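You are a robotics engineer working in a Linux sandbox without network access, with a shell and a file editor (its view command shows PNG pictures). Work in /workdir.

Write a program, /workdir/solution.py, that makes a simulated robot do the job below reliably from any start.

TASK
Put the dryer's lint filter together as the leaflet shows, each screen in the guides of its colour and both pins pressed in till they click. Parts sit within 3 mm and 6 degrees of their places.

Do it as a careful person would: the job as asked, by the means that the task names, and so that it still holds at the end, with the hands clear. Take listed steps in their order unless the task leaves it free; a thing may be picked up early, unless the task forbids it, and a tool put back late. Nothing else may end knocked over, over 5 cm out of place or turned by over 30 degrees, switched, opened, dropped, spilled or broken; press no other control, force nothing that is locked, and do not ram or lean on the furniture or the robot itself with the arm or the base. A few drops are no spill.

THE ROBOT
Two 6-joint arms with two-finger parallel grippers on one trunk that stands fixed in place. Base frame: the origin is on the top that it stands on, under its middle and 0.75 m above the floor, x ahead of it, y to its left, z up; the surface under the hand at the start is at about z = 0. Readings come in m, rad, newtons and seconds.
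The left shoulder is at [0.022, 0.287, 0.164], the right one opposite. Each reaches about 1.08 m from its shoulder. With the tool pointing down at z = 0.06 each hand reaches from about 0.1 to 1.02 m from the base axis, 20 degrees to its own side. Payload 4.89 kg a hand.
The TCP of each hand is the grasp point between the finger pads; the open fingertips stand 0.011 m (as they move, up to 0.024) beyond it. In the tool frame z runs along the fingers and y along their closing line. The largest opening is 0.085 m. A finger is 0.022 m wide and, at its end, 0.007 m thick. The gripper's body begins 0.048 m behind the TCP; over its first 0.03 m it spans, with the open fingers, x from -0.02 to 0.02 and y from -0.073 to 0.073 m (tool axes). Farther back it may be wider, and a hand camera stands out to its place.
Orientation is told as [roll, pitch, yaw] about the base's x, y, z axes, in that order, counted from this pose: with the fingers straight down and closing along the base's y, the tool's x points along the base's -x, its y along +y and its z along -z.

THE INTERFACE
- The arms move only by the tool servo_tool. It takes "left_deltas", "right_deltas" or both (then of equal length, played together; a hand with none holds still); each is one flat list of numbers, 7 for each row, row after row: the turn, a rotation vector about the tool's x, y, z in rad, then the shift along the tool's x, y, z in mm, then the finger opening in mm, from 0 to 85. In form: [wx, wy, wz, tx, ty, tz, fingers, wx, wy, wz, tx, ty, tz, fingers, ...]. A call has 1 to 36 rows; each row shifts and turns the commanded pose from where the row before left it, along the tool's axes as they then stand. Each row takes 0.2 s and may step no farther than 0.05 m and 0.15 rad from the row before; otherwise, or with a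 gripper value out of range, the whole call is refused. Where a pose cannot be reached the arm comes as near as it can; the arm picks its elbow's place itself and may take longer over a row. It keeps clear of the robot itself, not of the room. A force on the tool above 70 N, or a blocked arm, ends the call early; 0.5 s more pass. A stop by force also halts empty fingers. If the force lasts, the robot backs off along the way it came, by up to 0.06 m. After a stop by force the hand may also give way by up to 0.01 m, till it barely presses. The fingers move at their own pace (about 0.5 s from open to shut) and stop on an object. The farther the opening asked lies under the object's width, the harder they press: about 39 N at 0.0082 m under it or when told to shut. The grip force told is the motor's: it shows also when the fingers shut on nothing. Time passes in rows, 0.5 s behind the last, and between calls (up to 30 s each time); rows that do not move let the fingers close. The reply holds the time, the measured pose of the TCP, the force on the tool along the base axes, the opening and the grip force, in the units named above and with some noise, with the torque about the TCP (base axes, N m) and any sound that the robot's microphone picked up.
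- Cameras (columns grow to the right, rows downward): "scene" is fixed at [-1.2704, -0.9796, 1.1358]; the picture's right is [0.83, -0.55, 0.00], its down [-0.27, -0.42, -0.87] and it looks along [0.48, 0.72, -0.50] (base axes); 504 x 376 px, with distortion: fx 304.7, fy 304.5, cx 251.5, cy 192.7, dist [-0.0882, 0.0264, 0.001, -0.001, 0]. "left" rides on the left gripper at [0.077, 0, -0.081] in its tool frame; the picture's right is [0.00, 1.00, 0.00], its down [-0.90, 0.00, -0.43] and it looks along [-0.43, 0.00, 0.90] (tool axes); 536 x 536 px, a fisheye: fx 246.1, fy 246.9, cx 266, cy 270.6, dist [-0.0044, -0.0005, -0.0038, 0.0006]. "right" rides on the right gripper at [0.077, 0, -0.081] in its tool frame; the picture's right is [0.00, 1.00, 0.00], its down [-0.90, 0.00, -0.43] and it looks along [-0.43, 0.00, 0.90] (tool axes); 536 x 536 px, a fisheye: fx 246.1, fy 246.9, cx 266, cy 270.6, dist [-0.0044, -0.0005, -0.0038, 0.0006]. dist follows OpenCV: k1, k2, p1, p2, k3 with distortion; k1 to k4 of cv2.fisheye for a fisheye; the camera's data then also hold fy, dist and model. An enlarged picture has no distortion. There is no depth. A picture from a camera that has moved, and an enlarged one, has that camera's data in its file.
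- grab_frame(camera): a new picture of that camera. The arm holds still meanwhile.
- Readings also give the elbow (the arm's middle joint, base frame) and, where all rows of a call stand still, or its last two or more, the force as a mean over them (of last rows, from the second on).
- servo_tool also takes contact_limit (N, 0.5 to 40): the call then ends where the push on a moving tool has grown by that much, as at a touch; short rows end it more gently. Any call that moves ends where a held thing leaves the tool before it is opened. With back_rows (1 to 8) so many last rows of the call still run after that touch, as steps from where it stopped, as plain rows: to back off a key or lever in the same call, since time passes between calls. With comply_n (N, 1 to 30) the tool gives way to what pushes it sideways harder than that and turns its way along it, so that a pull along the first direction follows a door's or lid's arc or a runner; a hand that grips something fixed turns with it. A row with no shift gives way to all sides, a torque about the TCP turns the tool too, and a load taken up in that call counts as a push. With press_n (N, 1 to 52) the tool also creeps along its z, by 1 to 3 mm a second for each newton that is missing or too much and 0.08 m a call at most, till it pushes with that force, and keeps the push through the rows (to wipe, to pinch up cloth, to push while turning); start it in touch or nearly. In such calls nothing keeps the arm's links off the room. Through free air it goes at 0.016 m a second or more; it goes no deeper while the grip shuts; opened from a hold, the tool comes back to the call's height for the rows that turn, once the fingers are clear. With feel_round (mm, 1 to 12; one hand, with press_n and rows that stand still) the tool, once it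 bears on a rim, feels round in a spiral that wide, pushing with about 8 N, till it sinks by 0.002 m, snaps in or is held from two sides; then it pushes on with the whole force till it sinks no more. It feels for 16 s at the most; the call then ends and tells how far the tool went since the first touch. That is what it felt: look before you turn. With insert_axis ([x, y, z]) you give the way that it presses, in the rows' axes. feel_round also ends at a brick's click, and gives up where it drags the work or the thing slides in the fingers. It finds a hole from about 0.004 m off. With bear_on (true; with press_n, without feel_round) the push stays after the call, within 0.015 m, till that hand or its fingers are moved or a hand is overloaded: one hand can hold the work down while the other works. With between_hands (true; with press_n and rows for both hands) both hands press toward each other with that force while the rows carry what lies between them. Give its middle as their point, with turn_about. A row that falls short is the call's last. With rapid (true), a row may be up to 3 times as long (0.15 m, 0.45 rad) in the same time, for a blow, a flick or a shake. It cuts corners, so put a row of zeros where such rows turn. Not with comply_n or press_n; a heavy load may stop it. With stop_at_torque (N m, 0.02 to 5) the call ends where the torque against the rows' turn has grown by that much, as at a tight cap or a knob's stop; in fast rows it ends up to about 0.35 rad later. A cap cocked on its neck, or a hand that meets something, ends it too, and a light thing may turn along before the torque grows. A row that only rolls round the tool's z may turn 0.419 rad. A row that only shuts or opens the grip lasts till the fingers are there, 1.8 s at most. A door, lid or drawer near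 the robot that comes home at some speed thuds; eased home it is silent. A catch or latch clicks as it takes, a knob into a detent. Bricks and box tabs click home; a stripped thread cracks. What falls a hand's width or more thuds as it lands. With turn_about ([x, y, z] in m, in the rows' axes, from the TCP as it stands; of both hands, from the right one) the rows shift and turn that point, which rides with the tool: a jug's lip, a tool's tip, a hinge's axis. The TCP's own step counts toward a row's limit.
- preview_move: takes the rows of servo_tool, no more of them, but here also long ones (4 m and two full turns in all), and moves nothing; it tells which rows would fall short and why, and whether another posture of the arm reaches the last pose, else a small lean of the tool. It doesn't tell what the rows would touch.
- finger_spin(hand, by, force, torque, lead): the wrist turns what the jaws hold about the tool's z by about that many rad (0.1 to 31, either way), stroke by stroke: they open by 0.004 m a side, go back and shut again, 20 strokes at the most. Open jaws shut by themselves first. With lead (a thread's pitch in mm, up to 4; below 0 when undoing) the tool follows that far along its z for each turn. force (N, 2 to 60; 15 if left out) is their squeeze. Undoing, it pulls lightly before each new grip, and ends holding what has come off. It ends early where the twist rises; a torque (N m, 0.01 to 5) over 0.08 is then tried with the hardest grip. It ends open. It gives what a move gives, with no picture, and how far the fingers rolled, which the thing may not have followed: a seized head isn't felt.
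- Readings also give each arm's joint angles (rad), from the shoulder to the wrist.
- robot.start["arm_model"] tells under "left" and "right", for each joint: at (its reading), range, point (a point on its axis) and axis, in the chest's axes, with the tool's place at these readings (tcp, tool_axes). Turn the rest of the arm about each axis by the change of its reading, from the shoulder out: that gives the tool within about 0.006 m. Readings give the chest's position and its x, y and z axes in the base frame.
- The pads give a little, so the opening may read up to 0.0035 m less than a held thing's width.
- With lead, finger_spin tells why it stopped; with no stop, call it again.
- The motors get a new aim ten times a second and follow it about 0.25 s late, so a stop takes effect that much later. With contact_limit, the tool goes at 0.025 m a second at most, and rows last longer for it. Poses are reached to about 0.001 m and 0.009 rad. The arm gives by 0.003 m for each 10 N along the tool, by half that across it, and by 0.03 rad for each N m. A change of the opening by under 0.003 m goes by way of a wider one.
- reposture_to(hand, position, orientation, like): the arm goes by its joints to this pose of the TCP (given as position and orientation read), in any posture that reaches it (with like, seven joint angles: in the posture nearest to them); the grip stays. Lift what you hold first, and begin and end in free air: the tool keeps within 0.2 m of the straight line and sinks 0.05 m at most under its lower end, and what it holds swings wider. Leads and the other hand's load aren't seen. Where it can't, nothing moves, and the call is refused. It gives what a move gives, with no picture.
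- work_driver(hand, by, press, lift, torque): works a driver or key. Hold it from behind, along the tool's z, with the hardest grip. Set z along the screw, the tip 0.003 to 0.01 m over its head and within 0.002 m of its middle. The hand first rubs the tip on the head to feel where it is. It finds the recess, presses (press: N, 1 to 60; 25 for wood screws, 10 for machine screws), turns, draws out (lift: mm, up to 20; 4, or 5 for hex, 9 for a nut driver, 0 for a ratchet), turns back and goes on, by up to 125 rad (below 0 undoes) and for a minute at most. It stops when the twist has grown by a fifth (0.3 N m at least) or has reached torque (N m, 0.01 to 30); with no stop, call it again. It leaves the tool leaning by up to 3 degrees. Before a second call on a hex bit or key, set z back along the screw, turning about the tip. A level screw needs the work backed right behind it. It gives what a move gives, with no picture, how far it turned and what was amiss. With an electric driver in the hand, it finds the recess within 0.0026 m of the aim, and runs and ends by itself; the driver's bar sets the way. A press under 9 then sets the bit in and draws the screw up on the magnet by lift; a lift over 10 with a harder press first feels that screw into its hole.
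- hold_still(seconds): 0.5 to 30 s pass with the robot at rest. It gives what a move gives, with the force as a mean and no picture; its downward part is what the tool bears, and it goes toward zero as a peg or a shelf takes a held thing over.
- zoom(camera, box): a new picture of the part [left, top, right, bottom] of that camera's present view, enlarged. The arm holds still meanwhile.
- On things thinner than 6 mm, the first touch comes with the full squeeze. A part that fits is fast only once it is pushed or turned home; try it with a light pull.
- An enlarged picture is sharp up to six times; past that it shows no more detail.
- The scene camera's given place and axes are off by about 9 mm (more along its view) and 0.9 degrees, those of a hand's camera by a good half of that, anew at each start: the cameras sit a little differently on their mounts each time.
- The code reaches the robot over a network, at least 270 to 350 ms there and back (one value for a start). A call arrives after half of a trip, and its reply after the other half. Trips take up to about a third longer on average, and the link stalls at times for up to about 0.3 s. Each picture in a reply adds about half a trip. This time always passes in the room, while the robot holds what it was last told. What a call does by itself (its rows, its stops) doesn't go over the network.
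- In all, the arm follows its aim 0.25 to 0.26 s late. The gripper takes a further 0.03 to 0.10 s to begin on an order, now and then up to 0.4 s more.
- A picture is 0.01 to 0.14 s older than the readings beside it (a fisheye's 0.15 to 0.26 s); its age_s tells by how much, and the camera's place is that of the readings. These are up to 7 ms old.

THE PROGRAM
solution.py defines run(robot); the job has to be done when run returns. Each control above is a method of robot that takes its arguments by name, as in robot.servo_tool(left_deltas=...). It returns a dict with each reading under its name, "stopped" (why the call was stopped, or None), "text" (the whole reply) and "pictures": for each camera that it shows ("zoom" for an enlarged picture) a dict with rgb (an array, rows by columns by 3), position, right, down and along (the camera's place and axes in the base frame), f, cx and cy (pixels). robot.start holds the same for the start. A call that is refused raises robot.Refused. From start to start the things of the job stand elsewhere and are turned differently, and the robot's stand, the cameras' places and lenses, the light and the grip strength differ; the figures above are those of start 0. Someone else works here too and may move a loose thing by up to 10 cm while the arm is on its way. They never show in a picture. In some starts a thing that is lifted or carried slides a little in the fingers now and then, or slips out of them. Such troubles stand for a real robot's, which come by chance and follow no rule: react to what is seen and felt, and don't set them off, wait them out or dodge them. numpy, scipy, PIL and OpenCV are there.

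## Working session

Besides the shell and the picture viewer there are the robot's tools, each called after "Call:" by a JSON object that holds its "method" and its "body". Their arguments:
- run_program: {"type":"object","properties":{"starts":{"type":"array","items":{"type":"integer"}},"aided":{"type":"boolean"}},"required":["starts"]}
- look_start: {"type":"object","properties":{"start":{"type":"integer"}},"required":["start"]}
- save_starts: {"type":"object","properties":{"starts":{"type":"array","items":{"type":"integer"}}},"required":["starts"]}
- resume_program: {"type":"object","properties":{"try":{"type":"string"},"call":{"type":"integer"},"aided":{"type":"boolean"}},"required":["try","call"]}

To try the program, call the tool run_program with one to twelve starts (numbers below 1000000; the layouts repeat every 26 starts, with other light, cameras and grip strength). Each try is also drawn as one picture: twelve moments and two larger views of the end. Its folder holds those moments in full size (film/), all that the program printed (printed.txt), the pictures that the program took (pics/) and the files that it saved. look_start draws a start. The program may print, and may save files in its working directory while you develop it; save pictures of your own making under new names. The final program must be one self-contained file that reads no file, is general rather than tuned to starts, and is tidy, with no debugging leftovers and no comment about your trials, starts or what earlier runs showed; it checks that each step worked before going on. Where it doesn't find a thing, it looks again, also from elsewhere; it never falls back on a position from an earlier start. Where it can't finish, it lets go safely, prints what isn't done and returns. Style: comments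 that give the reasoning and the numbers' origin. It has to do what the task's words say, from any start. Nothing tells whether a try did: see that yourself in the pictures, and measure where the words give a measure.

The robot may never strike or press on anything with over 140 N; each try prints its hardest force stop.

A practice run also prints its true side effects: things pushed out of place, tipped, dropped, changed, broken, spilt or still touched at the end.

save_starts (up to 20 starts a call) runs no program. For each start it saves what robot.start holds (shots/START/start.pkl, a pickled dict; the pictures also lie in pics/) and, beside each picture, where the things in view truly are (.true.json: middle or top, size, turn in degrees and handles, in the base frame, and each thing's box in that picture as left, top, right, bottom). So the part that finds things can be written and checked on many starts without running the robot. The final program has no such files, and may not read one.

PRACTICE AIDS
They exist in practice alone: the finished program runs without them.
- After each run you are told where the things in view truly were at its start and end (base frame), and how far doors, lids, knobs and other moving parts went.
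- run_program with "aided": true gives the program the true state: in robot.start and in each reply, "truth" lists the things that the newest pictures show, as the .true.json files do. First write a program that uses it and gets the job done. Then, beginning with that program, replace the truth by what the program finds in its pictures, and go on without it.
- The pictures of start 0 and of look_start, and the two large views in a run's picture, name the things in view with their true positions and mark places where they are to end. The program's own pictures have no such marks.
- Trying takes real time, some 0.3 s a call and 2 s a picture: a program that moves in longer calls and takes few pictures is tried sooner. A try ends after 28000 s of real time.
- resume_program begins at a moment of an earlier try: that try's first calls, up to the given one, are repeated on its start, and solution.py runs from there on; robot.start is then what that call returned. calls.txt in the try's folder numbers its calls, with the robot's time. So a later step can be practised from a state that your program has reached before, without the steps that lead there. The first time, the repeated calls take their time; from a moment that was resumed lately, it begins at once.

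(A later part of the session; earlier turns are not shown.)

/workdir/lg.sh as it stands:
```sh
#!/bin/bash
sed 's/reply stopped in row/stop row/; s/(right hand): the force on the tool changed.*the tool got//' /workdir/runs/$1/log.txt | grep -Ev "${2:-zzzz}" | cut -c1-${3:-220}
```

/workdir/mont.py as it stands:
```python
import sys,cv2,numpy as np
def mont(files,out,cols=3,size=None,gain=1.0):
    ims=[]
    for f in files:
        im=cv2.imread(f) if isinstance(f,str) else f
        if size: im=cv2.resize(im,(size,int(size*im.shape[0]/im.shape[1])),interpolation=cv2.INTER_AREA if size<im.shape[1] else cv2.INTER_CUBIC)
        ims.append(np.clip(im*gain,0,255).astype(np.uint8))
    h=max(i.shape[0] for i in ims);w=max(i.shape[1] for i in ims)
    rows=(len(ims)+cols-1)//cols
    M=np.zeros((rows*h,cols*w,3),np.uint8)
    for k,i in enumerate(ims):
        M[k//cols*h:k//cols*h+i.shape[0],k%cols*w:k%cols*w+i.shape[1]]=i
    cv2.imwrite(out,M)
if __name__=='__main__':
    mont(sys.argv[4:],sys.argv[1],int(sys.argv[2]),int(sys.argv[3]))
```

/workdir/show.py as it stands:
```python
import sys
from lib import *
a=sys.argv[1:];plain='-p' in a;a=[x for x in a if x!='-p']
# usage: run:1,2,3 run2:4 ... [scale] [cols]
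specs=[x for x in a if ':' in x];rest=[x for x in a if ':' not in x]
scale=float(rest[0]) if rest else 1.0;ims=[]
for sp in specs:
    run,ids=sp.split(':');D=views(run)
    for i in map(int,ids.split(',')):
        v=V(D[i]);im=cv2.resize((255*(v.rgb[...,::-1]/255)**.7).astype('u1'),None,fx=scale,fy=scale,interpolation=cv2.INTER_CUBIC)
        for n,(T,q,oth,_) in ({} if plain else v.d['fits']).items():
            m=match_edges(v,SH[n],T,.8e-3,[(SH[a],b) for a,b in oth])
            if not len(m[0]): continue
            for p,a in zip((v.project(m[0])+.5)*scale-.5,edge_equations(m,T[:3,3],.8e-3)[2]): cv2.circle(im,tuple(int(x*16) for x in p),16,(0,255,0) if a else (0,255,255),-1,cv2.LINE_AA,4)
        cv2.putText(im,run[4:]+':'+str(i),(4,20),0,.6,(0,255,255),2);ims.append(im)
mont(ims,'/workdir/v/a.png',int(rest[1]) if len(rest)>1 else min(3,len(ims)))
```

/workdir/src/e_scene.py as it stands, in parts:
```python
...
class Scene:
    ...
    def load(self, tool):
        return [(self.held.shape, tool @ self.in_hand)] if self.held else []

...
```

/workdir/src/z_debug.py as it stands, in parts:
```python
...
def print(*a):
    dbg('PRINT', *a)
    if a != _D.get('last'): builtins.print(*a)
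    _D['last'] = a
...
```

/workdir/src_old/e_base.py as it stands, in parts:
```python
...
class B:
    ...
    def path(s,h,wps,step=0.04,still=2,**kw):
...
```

View /workdir/v/a.png

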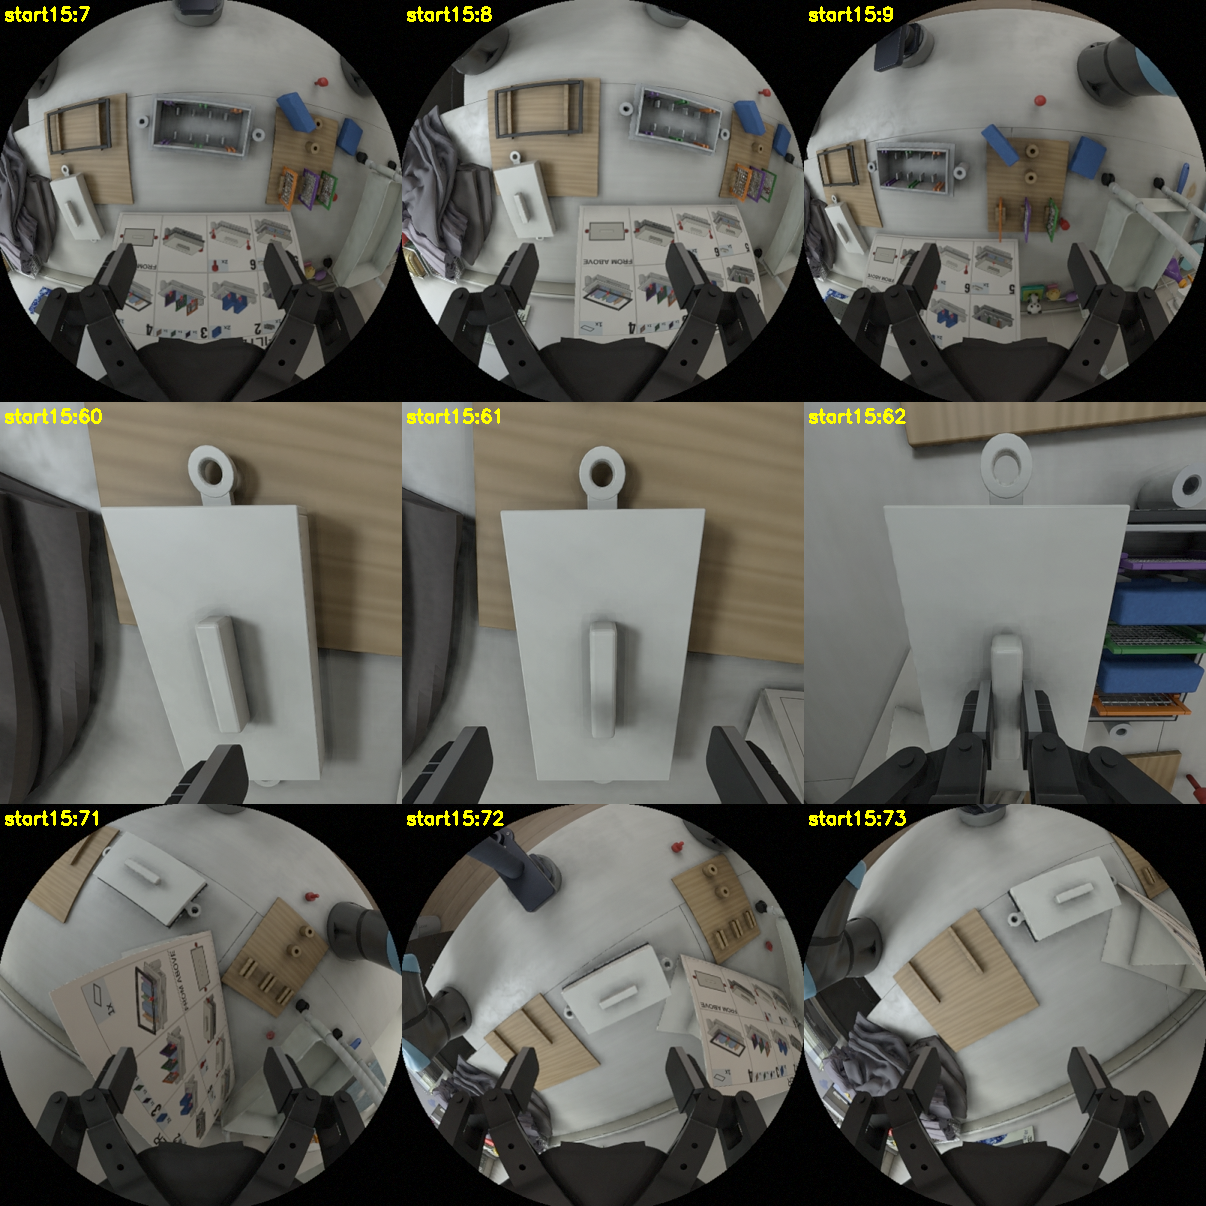

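```bash
cd /workdir && ./lg.sh 013_start24 'follow|hold|lowered|gripped' 160 | head -24; for s in 22 19; do ./lg.sh 013_start$s 'follow|hold|lowered|gripped' 200 | grep -E "pin|PRINT|0.021"; done; python3 show.py 013_start24:7,8,9,18,19,20 0.75 3 -p
```

```text
 19.1 v2 c11 find_housing <278.0 -377.7 0.4|0.4 -0.2 131.1> 0.872
 30.7 v6 c19 mount <0.3 -3.1 -2.5|-0.1 -0.3 0.6> ((<277.8 -376.5 0.0|0.0 0.0 -49.5> 0.943) (<278.3 -376.2 0.0|0.0 0.0 -49.4> 0.909))
 45.1 v9 c31 survey foam block ((<90.1 -76.8 26.5|-178.9 -1.5 -49.6> 0.902))
 45.1 v9 c31 survey orange screen ((<365.2 -203.5 39.7|-2.5 1.3 88.7> 0.697))
 45.1 v9 c31 survey green screen ((<365.7 -92.7 39.0|-1.2 0.9 89.5> 0.645))
 45.1 v9 c31 survey purple screen ((<365.0 -147.6 41.3|-0.1 -1.4 89.9> 0.756))
 45.1 v9 c31 survey seal frame ((<260.5 -654.9 22.2|0.3 -0.4 89.7> 0.79) (<261.7 -618.1 12.0|-0.4 3.5 89.4> 0.615))
 45.1 v9 c31 survey cover ((<390.0 -655.4 7.8|-0.6 0.3 89.9> 0.804))
 45.1 v9 c31 survey pin ((<449.7 -61.6 18.9|3.9 -0.3 -39.0> 0.978) (<192.8 -130.9 11.9|-99.4 1.0 61.0> 0.663))
 45.1 v9 c32 plan 2.87 0.024 <99.3 -68.9 52.5|-180.0 -30.0 -139.6> 14
 61.7 v11 c38 inspect foam block <90.0 -77.3 29.9|0.3 0.5 -48.8> 0.998 1
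 61.7 v11 c39 plan 2.83 0.024 <99.1 -69.3 55.9|180.0 -30.0 -138.8> 16
106.7 v17 c66 seated foam block [-0.58 0.48 0.64 1.73 -1.49 0.17] 1 (1 0.979 0.8 0.448 0.5 0.484 0.492 0.475)
120.1 v20 c78 survey foam block ()
120.1 v20 c78 survey orange screen ((<365.1 -202.3 38.4|-0.2 0.7 89.5> 0.628))
120.1 v20 c78 survey green screen ((<366.3 -92.4 37.4|-0.7 0.9 89.4> 0.703) (<366.3 -92.4 37.4|-0.7 0.9 89.4> 0.703) (<366.3 -92.3 37.3|0.8 -0.9 -90.7> 0.703))
120.1 v20 c78 survey purple screen ((<364.9 -148.2 39.5|-0.6 1.4 88.8> 0.684))
120.1 v20 c78 survey seal frame ((<260.2 -655.0 21.7|0.7 0.0 89.7> 0.792) (<260.2 -655.2 21.4|0.7 0.1 89.7> 0.792) (<261.9 -618.6 10.7|0.7 4.0 89.1> 0.644) (<25
120.1 v20 c78 survey cover ((<390.3 -655.8 6.4|-1.2 0.2 89.7> 0.858) (<257.4 -615.8 57.5|-0.4 0.7 88.1> 0.509) (<379.6 -647.2 53.8|-2.6 2.4 89.0> 0.487) (<373.7
120.1 v20 c78 survey pin ((<449.5 -61.7 19.4|3.0 0.2 -38.2> 0.979) (<187.8 -131.2 19.9|-179.5 -35.8 113.9> 0.774))
120.1 v20 c78 PRINT the foam block wasn't found; looking again
151.7 v23 c91 survey foam block ()
151.7 v23 c91 survey orange screen ((<364.9 -204.5 41.3|-1.5 1.9 89.4> 0.676))
151.7 v23 c91 survey green screen ((<365.7 -91.3 38.1|-0.9 -1.2 89.9> 0.736))
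 40.3 v9 c30 survey pin ((<136.1 98.0 19.1|-1.5 -4.9 148.1> 0.966) (<322.2 271.1 24.5|-144.5 22.2 -41.6> 0.818))
454.6 v66 c313 plan 2.06 0.021 <138.0 104.0 47.7|180.0 -15.0 -107.0> 48
465.6 v68 c319 inspect pin <137.9 97.9 19.8|-0.2 -0.1 18.4> 0.953 1
465.6 v68 c320 plan 2.04 0.021 <140.7 103.6 48.4|-180.0 -15.0 -116.6> 48
520.0 v74 c351 seated pin [0.19 0.40 0.59 -3.16 -5.34 1.20] 0.926 (0.926 0.895 0.289 0.184 0.0714)
520.0 v74 c351 PRINT no way to take the pin; looking again
535.9 v77 c364 survey pin ((<321.1 267.2 29.0|149.0 -36.8 120.8> 0.878))
535.9 v77 c364 PRINT no way to take the pin; looking again
550.3 v80 c377 survey pin ((<325.1 285.4 12.3|23.8 -46.8 47.8> 0.845))
550.3 v80 c378 plan 3.19 0.021 <319.9 267.6 35.0|165.8 -34.4 96.6> 96
563.4 v82 c384 inspect pin <326.1 285.1 15.2|-25.5 -48.7 113.7> 0.859 0.95
563.4 v82 c385 plan 3.27 0.021 <321.6 266.2 37.2|165.0 -36.6 99.4> 125
618.3 v88 c416 seated pin [-0.91 0.71 0.11 -2.33 -0.58 0.72] 0.889 (0.889 0.821 0.308 0.231 0.119)
621.3 v88 c417 PRINT the filter is together
 43.3 v9 c31 survey pin ((<82.4 86.9 20.6|0.3 -2.4 145.4> 0.987) (<103.7 208.1 40.5|-160.5 -10.5 65.1> 0.942))
499.1 v67 c316 plan 4.52 0.021 <87.2 91.0 49.2|-180.0 15.0 40.4> 104
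513.9 v69 c322 inspect pin <84.5 87.6 20.1|-0.9 -0.4 147.4> 0.79 0.824
513.9 v69 c323 plan 3.96 0.021 <90.2 90.5 48.7|-180.0 15.0 27.4> 108
591.8 v79 c367 seated pin [-0.62 0.45 0.56 -3.83 4.61 -1.28] 0.963 (0.963 0.872 0.282 0.205 0.1)
591.8 v79 c367 PRINT no way to take the pin; looking again
607.9 v82 c380 survey pin ((<101.9 210.4 20.8|-0.5 -1.7 139.9> 0.985))
607.9 v82 c381 plan 1.11 0.021 <101.9 210.4 50.2|180.0 -0.0 139.9> 134
621.7 v84 c387 inspect pin <103.4 211.1 19.7|0.6 -0.3 144.0> 0.828 0.795
621.7 v84 c388 plan 1.04 0.021 <103.4 211.1 49.1|-180.0 -0.0 144.0> 140
690.4 v90 c422 seated pin [-0.08 0.47 1.02 -0.99 -2.72 -0.70] 0.926 (0.926 0.872 0.282 0.231 0.0476)
693.5 v90 c423 PRINT the filter is together
```

View /workdir/v/a.png

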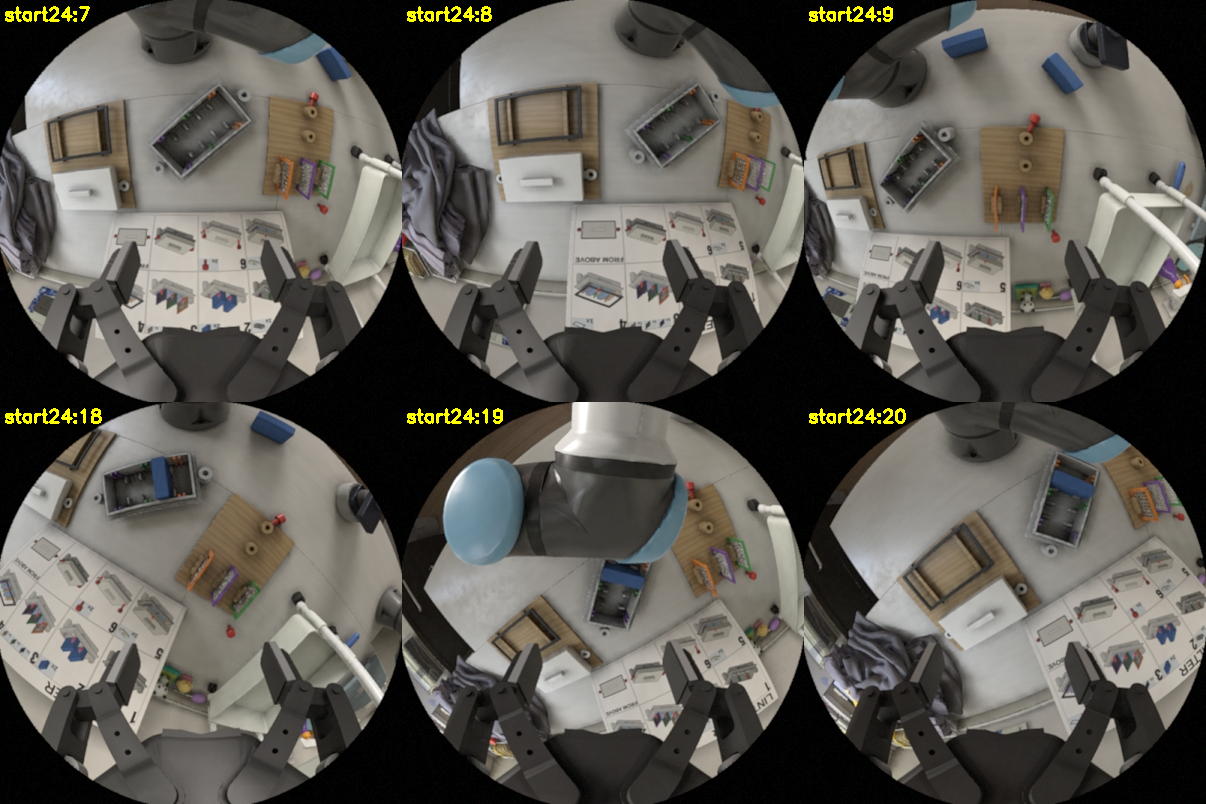

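```bash
cd /workdir && ./lg.sh 013_start38 'follow|hold|lowered|gripped' 170 | head -40; python3 - <<'E'
import cv2,glob
from mont import mont
fs=sorted(glob.glob('runs/013_start38/film/*.png'))
print(fs, cv2.imread(fs[0]).shape)
ims=[cv2.imread(f) for f in fs[:4]]
mont([cv2.resize((255*(i/255)**.7).astype('u1'),None,fx=1.3,fy=1.3) for i in ims],'v/a.png',2)
E
cat shots/38/pics/*scene*.true.json | head -c 1500
```

```text
  5.2 v-1 c1   reply head pan, tilt: [-0.202, 1.105] <-43.2 237.5 683.4|-179.9 0.1 82.5> [0.50 0.10 -1.00] [0.05 0.01 0.02]
  6.9 v-1 c2   reply head pan, tilt: [-0.202, 1.105] <529.4 -185.2 360.2|179.9 0.0 180.0> [0.00 0.10 -0.40] [0.00 0.00 0.04]
  9.8 v-1 c4   reply head pan, tilt: [-0.202, 1.105] <340.2 -186.6 300.3|179.9 0.1 179.9> [-0.90 0.20 0.10] [0.00 0.01 -0.01]
 13.5 v0 c8   reply head pan, tilt: [-0.202, 1.105] <340.0 -184.4 299.4|179.9 0.0 180.0> [-0.10 -0.50 -0.20] [-0.02 0.00 0.01]
 13.5 v2 c10 find_housing <307.3 -25.7 1.4|0.8 -0.0 7.8> 0.918
 20.4 v2 c12   reply head pan, tilt: [-0.202, 1.105] <326.3 -26.2 148.6|-179.9 0.2 134.4> [0.10 -0.60 -0.40] [0.00 -0.01 0.02]
 25.8 v4 c16   reply head pan, tilt: [-0.202, 1.105] <330.6 -26.9 150.2|-179.9 -0.2 -134.3> [1.10 0.10 -0.20] [-0.02 0.02 0.01]
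 25.8 v6 c18 mount <1.0 1.9 -6.4|-0.1 -0.8 -0.1> ((<309.4 -29.0 -0.0|-0.0 0.0 -172.2> 0.917) (<309.7 -29.6 0.0|-0.0 0.0 -172.4> 0.951))
 31.9 v6 c21   reply head pan, tilt: [-0.202, 1.105] <339.6 -31.8 299.7|179.9 0.2 -179.6> [-0.10 0.00 -1.40] [0.02 -0.02 0.01]
 35.4 v7 c25   reply head pan, tilt: [-0.202, 1.105] <358.8 -178.9 299.9|-179.9 0.1 -180.0> [0.00 0.80 0.20] [0.01 -0.01 0.01]
 40.3 v8 c29   reply head pan, tilt: [-0.202, 1.105] <271.0 160.8 298.6|179.9 -0.2 179.9> [0.70 -0.10 0.50] [-0.01 0.00 0.02]
 40.3 v9 c30 survey foam block ((<86.3 157.2 29.2|-179.8 -1.2 -50.2> 0.997) (<262.1 297.1 36.4|-9.2 6.9 41.3> 0.952))
 40.3 v9 c30 survey orange screen ((<366.0 152.5 39.7|-1.8 1.4 92.0> 0.781))
 40.3 v9 c30 survey green screen ((<360.4 263.6 38.9|-0.2 0.6 92.4> 0.719))
 40.3 v9 c30 survey purple screen ((<363.2 209.3 41.3|-1.0 -2.8 92.5> 0.802))
 40.3 v9 c30 survey seal frame ((<249.5 -327.1 23.0|0.8 -0.2 92.1> 0.861) (<248.0 -288.3 17.2|1.1 2.2 92.5> 0.575))
 40.3 v9 c30 survey cover ((<379.2 -321.8 7.9|-1.8 0.2 92.9> 0.934))
 40.3 v9 c30 survey pin ((<137.5 -97.8 20.7|1.6 -2.0 176.7> 0.938) (<140.5 -17.6 20.7|0.2 2.8 10.1> 0.936))
 40.3 v9 c31   preview right hand would fall short: row 2, 3 (row 2: the arm would meet the other arm; short by 0.121 m and 0.349 rad; no clear posture reaches the last p
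 40.3 v9 c32   preview right hand would fall short: row 2, 3 (row 2: the arm would meet the other arm; short by 0.121 m and 0.349 rad; no clear posture reaches the last p
 40.3 v9 c33   preview right hand would fall short: row 6, 7, 8, 9 (row 6: the arm would meet the other arm; short by 0.009 m and 0.14 rad; no clear posture reaches the l
 40.3 v9 c34   preview right hand would fall short: row 6, 7, 8, 9 (row 6: the arm would meet the other arm; short by 0.009 m and 0.14 rad; no clear posture reaches the l
 40.3 v9 c35   preview right hand would fall short: row 2, 3 (row 2: the arm would meet the other arm; short by 0.12 m and 0.401 rad; no clear posture reaches the last po
 40.3 v9 c36   preview right hand would fall short: row 2, 3 (row 2: the arm would meet the other arm; short by 0.12 m and 0.401 rad; no clear posture reaches the last po
 40.3 v9 c37   preview right hand would fall short: row 6, 7, 8, 9 (row 6: the arm would meet the other arm; short by 0.01 m and 0.157 rad; no clear posture reaches the l
 40.3 v9 c38   preview right hand would fall short: row 6, 7, 8, 9 (row 6: the arm would meet the other arm; short by 0.01 m and 0.157 rad; no clear posture reaches the l
 40.3 v9 c39   preview right hand would fall short: row 2, 3 (row 2: the arm would meet the other arm; short by 0.119 m and 0.471 rad; no clear posture reaches the last p
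 40.3 v9 c40   preview right hand would fall short: row 2, 3 (row 2: the arm would meet the other arm; short by 0.119 m and 0.471 rad; no clear posture reaches the last p
 40.3 v9 c41   preview right hand would fall short: row 6, 7, 8, 9 (row 6: the arm would meet the other arm; short by 0.012 m and 0.192 rad; no clear posture reaches the 
 40.3 v9 c42   preview right hand would fall short: row 6, 7, 8, 9 (row 6: the arm would meet the other arm; short by 0.012 m and 0.192 rad; no clear posture reaches the 
 40.3 v9 c43   preview right hand would fall short: row 2, 3, 4 (row 2: the arm would meet the other arm; short by 0.03 m and 0.105 rad; no clear posture reaches the last
 40.3 v9 c44   preview right hand would fall short: row 2, 3, 4 (row 2: the arm would meet the other arm; short by 0.03 m and 0.105 rad; no clear posture reaches the last
 40.3 v9 c45   preview right hand would fall short: row 2, 3, 4, 5 (row 2: the arm would meet the other arm; short by 0.005 m and 0.052 rad; no clear posture reaches the 
 40.3 v9 c46   preview right hand would fall short: row 2, 3, 4, 5 (row 2: the arm would meet the other arm; short by 0.005 m and 0.052 rad; no clear posture reaches the 
 40.3 v9 c47 plan 6.49 0.078 <90.6 152.0 50.9|180.0 -30.0 129.8> 40
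 62.0 v9 c49   reply head pan, tilt: [-0.202, 1.105] <28.7 101.0 139.3|-179.8 -29.8 129.8> [-0.10 0.60 -0.80] [-0.04 -0.03 0.01]
 64.8 v10 c52   reply head pan, tilt: [-0.202, 1.105] <90.5 152.3 117.6|179.8 -30.0 130.1> [0.20 -0.70 0.00] [-0.01 0.01 0.03]
 64.8 v11 c53 inspect foam block <87.2 158.1 29.6|179.8 -0.2 131.3> 0.999 1
 64.8 v11 c54   preview right hand would fall short: row 2, 3, 4, 5, 6 (row 2: the arm would meet the other arm; short by 0.001 m and 0.07 rad; no clear posture reaches t
 64.8 v11 c55   preview right hand would fall short: row 2, 3, 4, 5, 6 (row 2: the arm would meet the other arm; short by 0.001 m and 0.07 rad; no clear posture reaches t
['runs/013_start38/film/00_0s.png', 'runs/013_start38/film/01_26s.png', 'runs/013_start38/film/02_58s.png', 'runs/013_start38/film/03_93s.png', 'runs/013_start38/film/04_117s.png', 'runs/013_start38/film/05_152s.png', 'runs/013_start38/film/06_191s.png', 'runs/013_start38/film/07_239s.png', 'runs/013_start38/film/08_308s.png', 'runs/013_start38/film/09_405s.png', 'runs/013_start38/film/10_506s.png', 'runs/013_start38/film/11_622s.png'] (400, 640, 3)
{"time_s": 0.0, "things": [{"name": "filter housing", "centre": [0.31, -0.029, 0.026], "size": [0.236, 0.108, 0.052], "yaw": -172.0, "tilt": 0, "foot_top_z": [0.0, 0.052], "box": [216, 165, 252, 219]}, {"name": "orange mesh screen", "centre": [0.368, 0.155, 0.039], "size": [0.004, 0.078, 0.062], "yaw": -87.0, "tilt": 0, "foot_top_z": [0.008, 0.07], "box": [183, 183, 189, 197]}, {"name": "green mesh screen", "centre": [0.362, 0.265, 0.039], "size": [0.004, 0.078, 0.062], "yaw": -87.0, "tilt": 0, "foot_top_z": [0.008, 0.07], "box": [156, 189, 163, 202]}, {"name": "purple mesh screen", "centre": [0.365, 0.21, 0.039], "size": [0.004, 0.078, 0.062], "yaw": -87.0, "tilt":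 0, "foot_top_z": [0.008, 0.07], "box": [169, 181, 176, 200]}, {"name": "filter foam block", "centre": [0.264, 0.298, 0.037], "size": [0.024, 0.078, 0.06], "yaw": 42.0, "tilt": 12, "foot_top_z": [-0.001, 0.074], "box": [138, 203, 163, 227]}, {"name": "filter foam block", "centre": [0.088, 0.158, 0.03], "size": [0.024, 0.078, 0.06], "yaw": -49.0, "tilt": 0, "foot_top_z": [0.0, 0.06], "box": [179, 244, 202, 265]}, {"name": "seal frame", "centre": [0.252, -0.326, 0.023], "size": [0.185, 0.105, 0.006], "yaw": -87.0, "tilt": 0, "foot_top_z": [0.02, 0.026], "box": [281, 176, 331, 208]}, {"name": "filter cover", "centre": [0.382, -0.32, 0.032], "size": [0.236, 0.098, 0.047], "yaw": -87.0, "tilt": 0, "foot_top_z": [0.008, 0.055], "box": [269, 151, 320, 180]}, {"name": "locking pin", "centre": [0.14, -0.097, 0.02], "size": 
```

View /workdir/v/a.png

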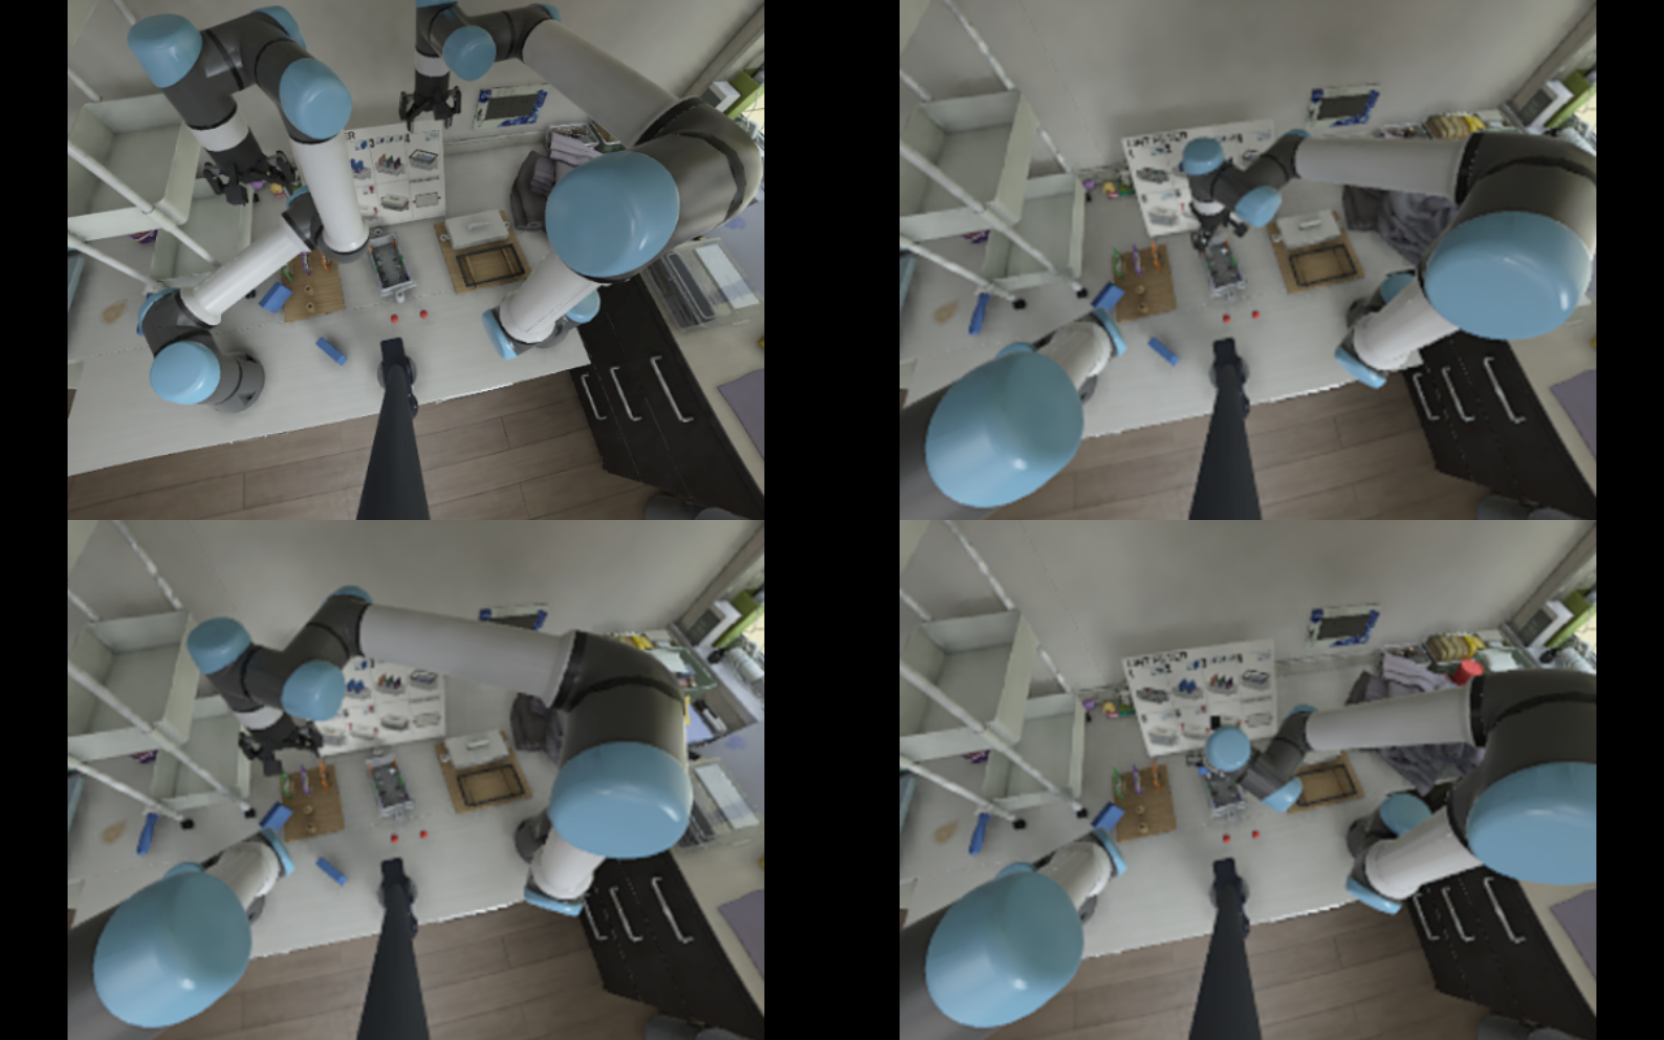

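```bash
cd /workdir && python3 - <<'E'
import pickle,glob,os
import numpy as np
for d in sorted(glob.glob('shots/*'),key=lambda s:int(os.path.basename(s))):
    s=pickle.load(open(d+'/start.pkl','rb'))
    j=s['left_joint angles']
    if os.path.basename(d) in('0','38','12','3','24','19') or j[0]>1.2 or j[5]<0: print(os.path.basename(d), j, s['arm_model']['left']['point'][0], s['arm_model']['right']['point'][0], [k for k in s if 'head' in k])
print(s['arm_model']['left']['range'])
print(s['arm_model']['right'])
E
./lg.sh 013_start38 'follow|hold|lowered|gripped|preview' 130 | sed 's/reply head pan, tilt: .-0.202, 1.105.//' | sed -n 18,75p | cut -c1-90
```

```text
0 [0.276, -0.417, 0.0, 1.927, 1.511, 1.571, 0.276] [0.06, 0.42, 0.0] [0.06, -0.42, 0.0] []
3 [-0.878, 0.002, 0.0, 1.761, 1.763, 1.571, -0.878] [0.06, 0.42, 0.0] [0.06, -0.42, 0.0] []
12 [0.386, 0.197, 0.0, 1.309, 4.646, -1.571, -2.756] [0.06, 0.42, 0.0] [0.06, -0.42, 0.0] []
19 [-0.129, -0.522, 0.0, 1.911, 1.389, 1.571, -0.129] [0.06, 0.42, 0.0] [0.06, -0.42, 0.0] []
24 [-0.358, 0.14, 0.0, 1.613, 1.752, 1.571, -0.358] [0.06, 0.42, 0.0] [0.06, -0.42, 0.0] []
38 [-2.072, -1.45, 0.0, 1.424, -0.028, 1.571, -2.072] [0.06, 0.42, 0.0] [0.06, -0.42, 0.0] ['head pan, tilt']
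[[-2.96706, 2.96706], [-1.65806, 1.95477], [0.0, 0.0], [0.03491, 2.86234], [-1.15192, 4.76475], [-2.96706, 2.96706], [-3.05433, 3.05433]]
{'at': [0.43319, 0.04381, 0.0, 1.5235, 1.568, 1.5708, 0.43319], 'range': [[-2.96706, 2.96706], [-1.65806, 1.95477], [0.0, 0.0], [0.03491, 2.86234], [-1.15192, 4.76475], [-2.96706, 2.96706], [-3.05433, 3.05433]], 'point': [[0.06, -0.42, 0.0], [0.0021, -0.2947, 0.0], [0.0021, -0.2947, 0.0], [0.074, -0.4058, 0.4246], [0.4297, -0.2413, 0.426], [0.3764, -0.126, 0.426], [0.4673, -0.084, 0.326]], 'axis': [[0.0, 0.0, 1.0], [-0.4198, 0.9076, 0.0], [0.0, 0.0, 0.0], [-0.4198, 0.9076, 0.0], [0.4198, -0.9076, 0.0], [-0.9076, -0.4198, -0.0007], [0.0006, 0.0003, -1.0]], 'slides': [False, False, False, False, False, False, False], 'tcp': [0.4673, -0.084, 0.184], 'tool_axes': [[-1.0, 0.0, -0.0006], [0.0, 1.0, 0.0003], [0.0006, 0.0003, -1.0]]}
 40.3 v9 c30 survey pin ((<137.5 -97.8 20.7|1.6 -2.0 176.7> 0.938) (<140.5 -17.6 20.7|0.2 
 40.3 v9 c47 plan 6.49 0.078 <90.6 152.0 50.9|180.0 -30.0 129.8> 40
 62.0 v9 c49    <28.7 101.0 139.3|-179.8 -29.8 129.8> [-0.10 0.60 -0.80] [-0.04 -0.03 0.01
 64.8 v10 c52    <90.5 152.3 117.6|179.8 -30.0 130.1> [0.20 -0.70 0.00] [-0.01 0.01 0.03]
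 64.8 v11 c53 inspect foam block <87.2 158.1 29.6|179.8 -0.2 131.3> 0.999 1
 64.8 v11 c68 plan 6.25 0.078 <91.6 153.0 51.3|180.0 -30.0 131.3> 40
 73.2 v11 c69    <92.3 153.7 119.0|179.8 -30.1 131.1> [-0.50 0.10 0.50] [0.02 0.00 0.00]
 75.9 v11 c70    <91.6 152.8 80.8|-179.7 -29.7 131.4> [-0.20 -0.50 -0.20] [0.05 0.04 0.00]
 77.8 v11 c71    <91.5 152.5 61.5|-180.0 -30.0 131.0> [0.20 -0.70 1.60] [-0.05 0.02 0.01]
 80.1 v11 c72    <92.0 153.5 51.0|179.9 -30.0 131.6> [-0.30 0.20 0.10] [0.00 0.03 0.02]
 82.6 v11 c73    <92.1 153.5 51.3|179.9 -30.0 131.6> [-1.20 0.80 -0.10] [0.02 -0.03 0.00]
 84.3 v11 c74    <92.2 153.6 81.9|179.9 -29.9 131.6> [-0.20 0.20 -0.60] [0.03 0.00 -0.01]
 93.5 v11 c78    <319.0 -19.2 146.1|-171.1 -26.2 -7.4> [0.10 0.00 -0.70] [0.01 -0.02 0.01]
 95.1 v11 c79    <333.0 -27.3 141.0|-179.7 -29.9 7.5> [-0.80 -0.10 0.00] [0.04 -0.03 -0.02
 99.0 v13 c82    <333.8 -26.7 114.1|179.8 -29.7 8.2> [-0.10 -0.60 1.30] [-0.01 0.00 -0.03]
102.4 v15 c85    <334.2 -25.4 109.4|179.8 -29.7 8.2> [1.20 0.20 0.60] [0.02 -0.04 0.01]
103.9 v15 c86    <333.1 -26.1 107.8|179.8 -29.7 7.7> [-0.10 0.40 -0.20] [0.00 -0.03 -0.01]
105.4 v15 c87    <333.2 -26.4 105.3|179.8 -29.7 7.8> [-0.10 0.20 0.10] [0.01 -0.01 0.01]
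107.5 v15 c88    <333.5 -25.2 100.4|180.0 -30.1 7.9> [0.60 1.40 -0.60] [0.00 0.02 -0.01]
111.2 v15 c89    <332.7 -25.2 69.6|180.0 -29.8 7.9> [0.80 0.00 2.70] [-0.10 -0.04 -0.03]
113.1 v15 c90    <332.7 -25.2 68.3|180.0 -29.9 7.9> [0.40 -0.40 0.20] [0.01 -0.02 0.00]
114.8 v15 c91    <333.6 -24.5 98.9|180.0 -29.9 7.9> [-0.30 0.00 0.00] [-0.05 0.00 -0.03]
116.1 v15 c92    <332.8 -25.6 121.9|180.0 -29.9 7.9> [0.60 0.00 -0.40] [0.01 -0.01 0.02]
117.3 v15 c93    <332.8 -25.6 121.8|180.0 -29.9 7.9> [0.10 0.80 0.80] [0.02 0.01 0.00]
125.8 v15 c95    <321.1 -26.4 146.8|177.4 2.7 132.1> [0.00 0.60 0.00] [-0.01 0.02 0.00]
128.1 v15 c96    <320.6 -26.9 150.0|-179.8 0.0 98.1> [0.70 0.30 -0.50] [0.00 0.01 0.01]
128.1 v17 c98 seated foam block [-0.64 0.78 0.65 -6.88 7.15 -15] 1 (1 0.983 0.509 0.482 0.
128.1 v17 c99 plan 0.826 0.024 <265.8 298.2 65.3|-173.0 -5.8 130.6> 48
135.1 v17 c102    <326.8 350.8 137.3|-172.9 -5.5 130.4> [0.30 0.30 0.80] [-0.04 -0.01 -0.0
137.8 v18 c105    <265.6 299.1 117.6|-172.9 -6.0 130.4> [1.10 0.20 -0.50] [-0.04 0.00 0.00
137.8 v19 c106 inspect foam block <263.0 297.9 36.8|9.3 -7.9 -138.6> 0.952 1
137.8 v19 c107 plan 0.758 0.024 <267.0 299.3 65.6|-172.0 -5.7 130.6> 48
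141.2 v19 c108    <271.0 302.9 118.1|-172.1 -5.4 130.8> [0.60 -0.70 -0.50] [0.00 -0.02 0.0
143.2 v19 c109    <270.1 301.9 94.9|-172.1 -6.1 130.8> [1.10 -0.20 -1.10] [-0.01 -0.01 -0.
145.2 v19 c110    <267.9 300.2 74.9|-172.0 -5.6 130.5> [-0.80 0.30 -0.30] [0.01 -0.01 -0.0
147.2 v19 c111    <267.6 298.9 65.9|-172.0 -5.6 130.5> [-0.20 -0.20 -0.50] [0.03 0.02 0.00
150.1 v19 c112    <267.6 299.0 66.0|-172.0 -5.6 130.5> [-0.40 0.60 0.00] [0.04 -0.01 -0.02
151.8 v19 c113    <267.6 298.9 95.3|-172.0 -5.6 130.5> [1.20 -0.40 0.30] [-0.01 0.02 -0.01
159.5 v19 c117    <278.8 -26.3 149.1|-179.5 -15.0 -82.5> [0.10 -0.60 -0.10] [0.02 0.01 -0.
163.0 v21 c120    <280.1 -26.0 127.9|-179.9 -14.4 -81.9> [0.30 0.00 0.00] [0.00 -0.01 0.00
166.4 v23 c123    <280.1 -25.8 123.6|-179.9 -14.4 -82.4> [0.20 -0.60 -0.10] [-0.03 -0.02 -
167.9 v23 c124    <279.7 -26.9 122.0|-179.9 -14.4 -82.4> [0.00 0.10 -0.70] [0.00 -0.02 0.0
169.6 v23 c125    <279.6 -26.7 118.8|-179.8 -13.9 -82.0> [-0.20 0.00 -0.30] [0.04 0.00 -0.
171.7 v23 c126    <279.3 -25.9 114.4|-180.0 -14.4 -82.4> [0.30 -0.50 -0.30] [0.02 -0.04 0.
176.2 v23 c127    <279.3 -26.4 72.6|-179.9 -14.3 -82.1> [0.40 0.10 1.30] [-0.07 0.01 0.00]
178.2 v23 c128    <279.2 -26.4 72.6|-179.9 -14.4 -82.1> [-0.30 -0.30 0.70] [0.02 0.02 0.01
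180.0 v23 c129    <279.4 -26.7 101.7|-179.9 -14.3 -82.1> [-0.30 0.10 -0.40] [-0.01 -0.02 -
181.0 v23 c130    <279.2 -26.8 117.7|-179.9 -14.3 -82.1> [-0.50 0.30 0.20] [-0.02 -0.01 0.
182.7 v23 c131    <279.3 -26.8 117.5|-179.9 -14.4 -82.1> [-0.50 -0.80 -0.40] [0.01 0.01 0.
184.9 v23 c133    <299.9 -31.3 150.8|-179.9 0.3 -82.3> [0.90 0.40 0.20] [0.00 0.02 -0.01]
184.9 v25 c135 seated foam block [0.43 -0.11 0.10 1.37 2.96 -0.34] 1 (1 0.966 0.754 0.603 
184.9 v25 c136 plan 1.03 0.004 <366.0 152.5 78.3|180.0 -0.0 2.0> 38
191.2 v25 c138    <369.7 72.5 134.3|-179.8 0.4 2.1> [-0.50 0.30 -0.80] [0.00 0.00 0.03]
194.0 v26 c141    <366.5 152.8 115.1|-179.9 -0.1 2.1> [-0.10 0.10 -0.60] [0.00 -0.02 -0.02
194.0 v27 c142 inspect orange screen <368.0 155.1 39.5|0.0 0.2 -86.8> 0.774 0.832
194.0 v27 c143 plan 0.816 0.004 <368.0 155.1 78.1|-180.0 -0.0 3.2> 38
198.3 v27 c144    <369.0 155.0 114.8|179.6 0.1 3.1> [0.00 -1.10 0.60] [0.00 -0.03 0.00]
199.8 v27 c145    <367.6 155.2 108.4|-179.9 -0.1 3.1> [0.40 -0.20 0.30] [0.02 0.01 -0.01]
```

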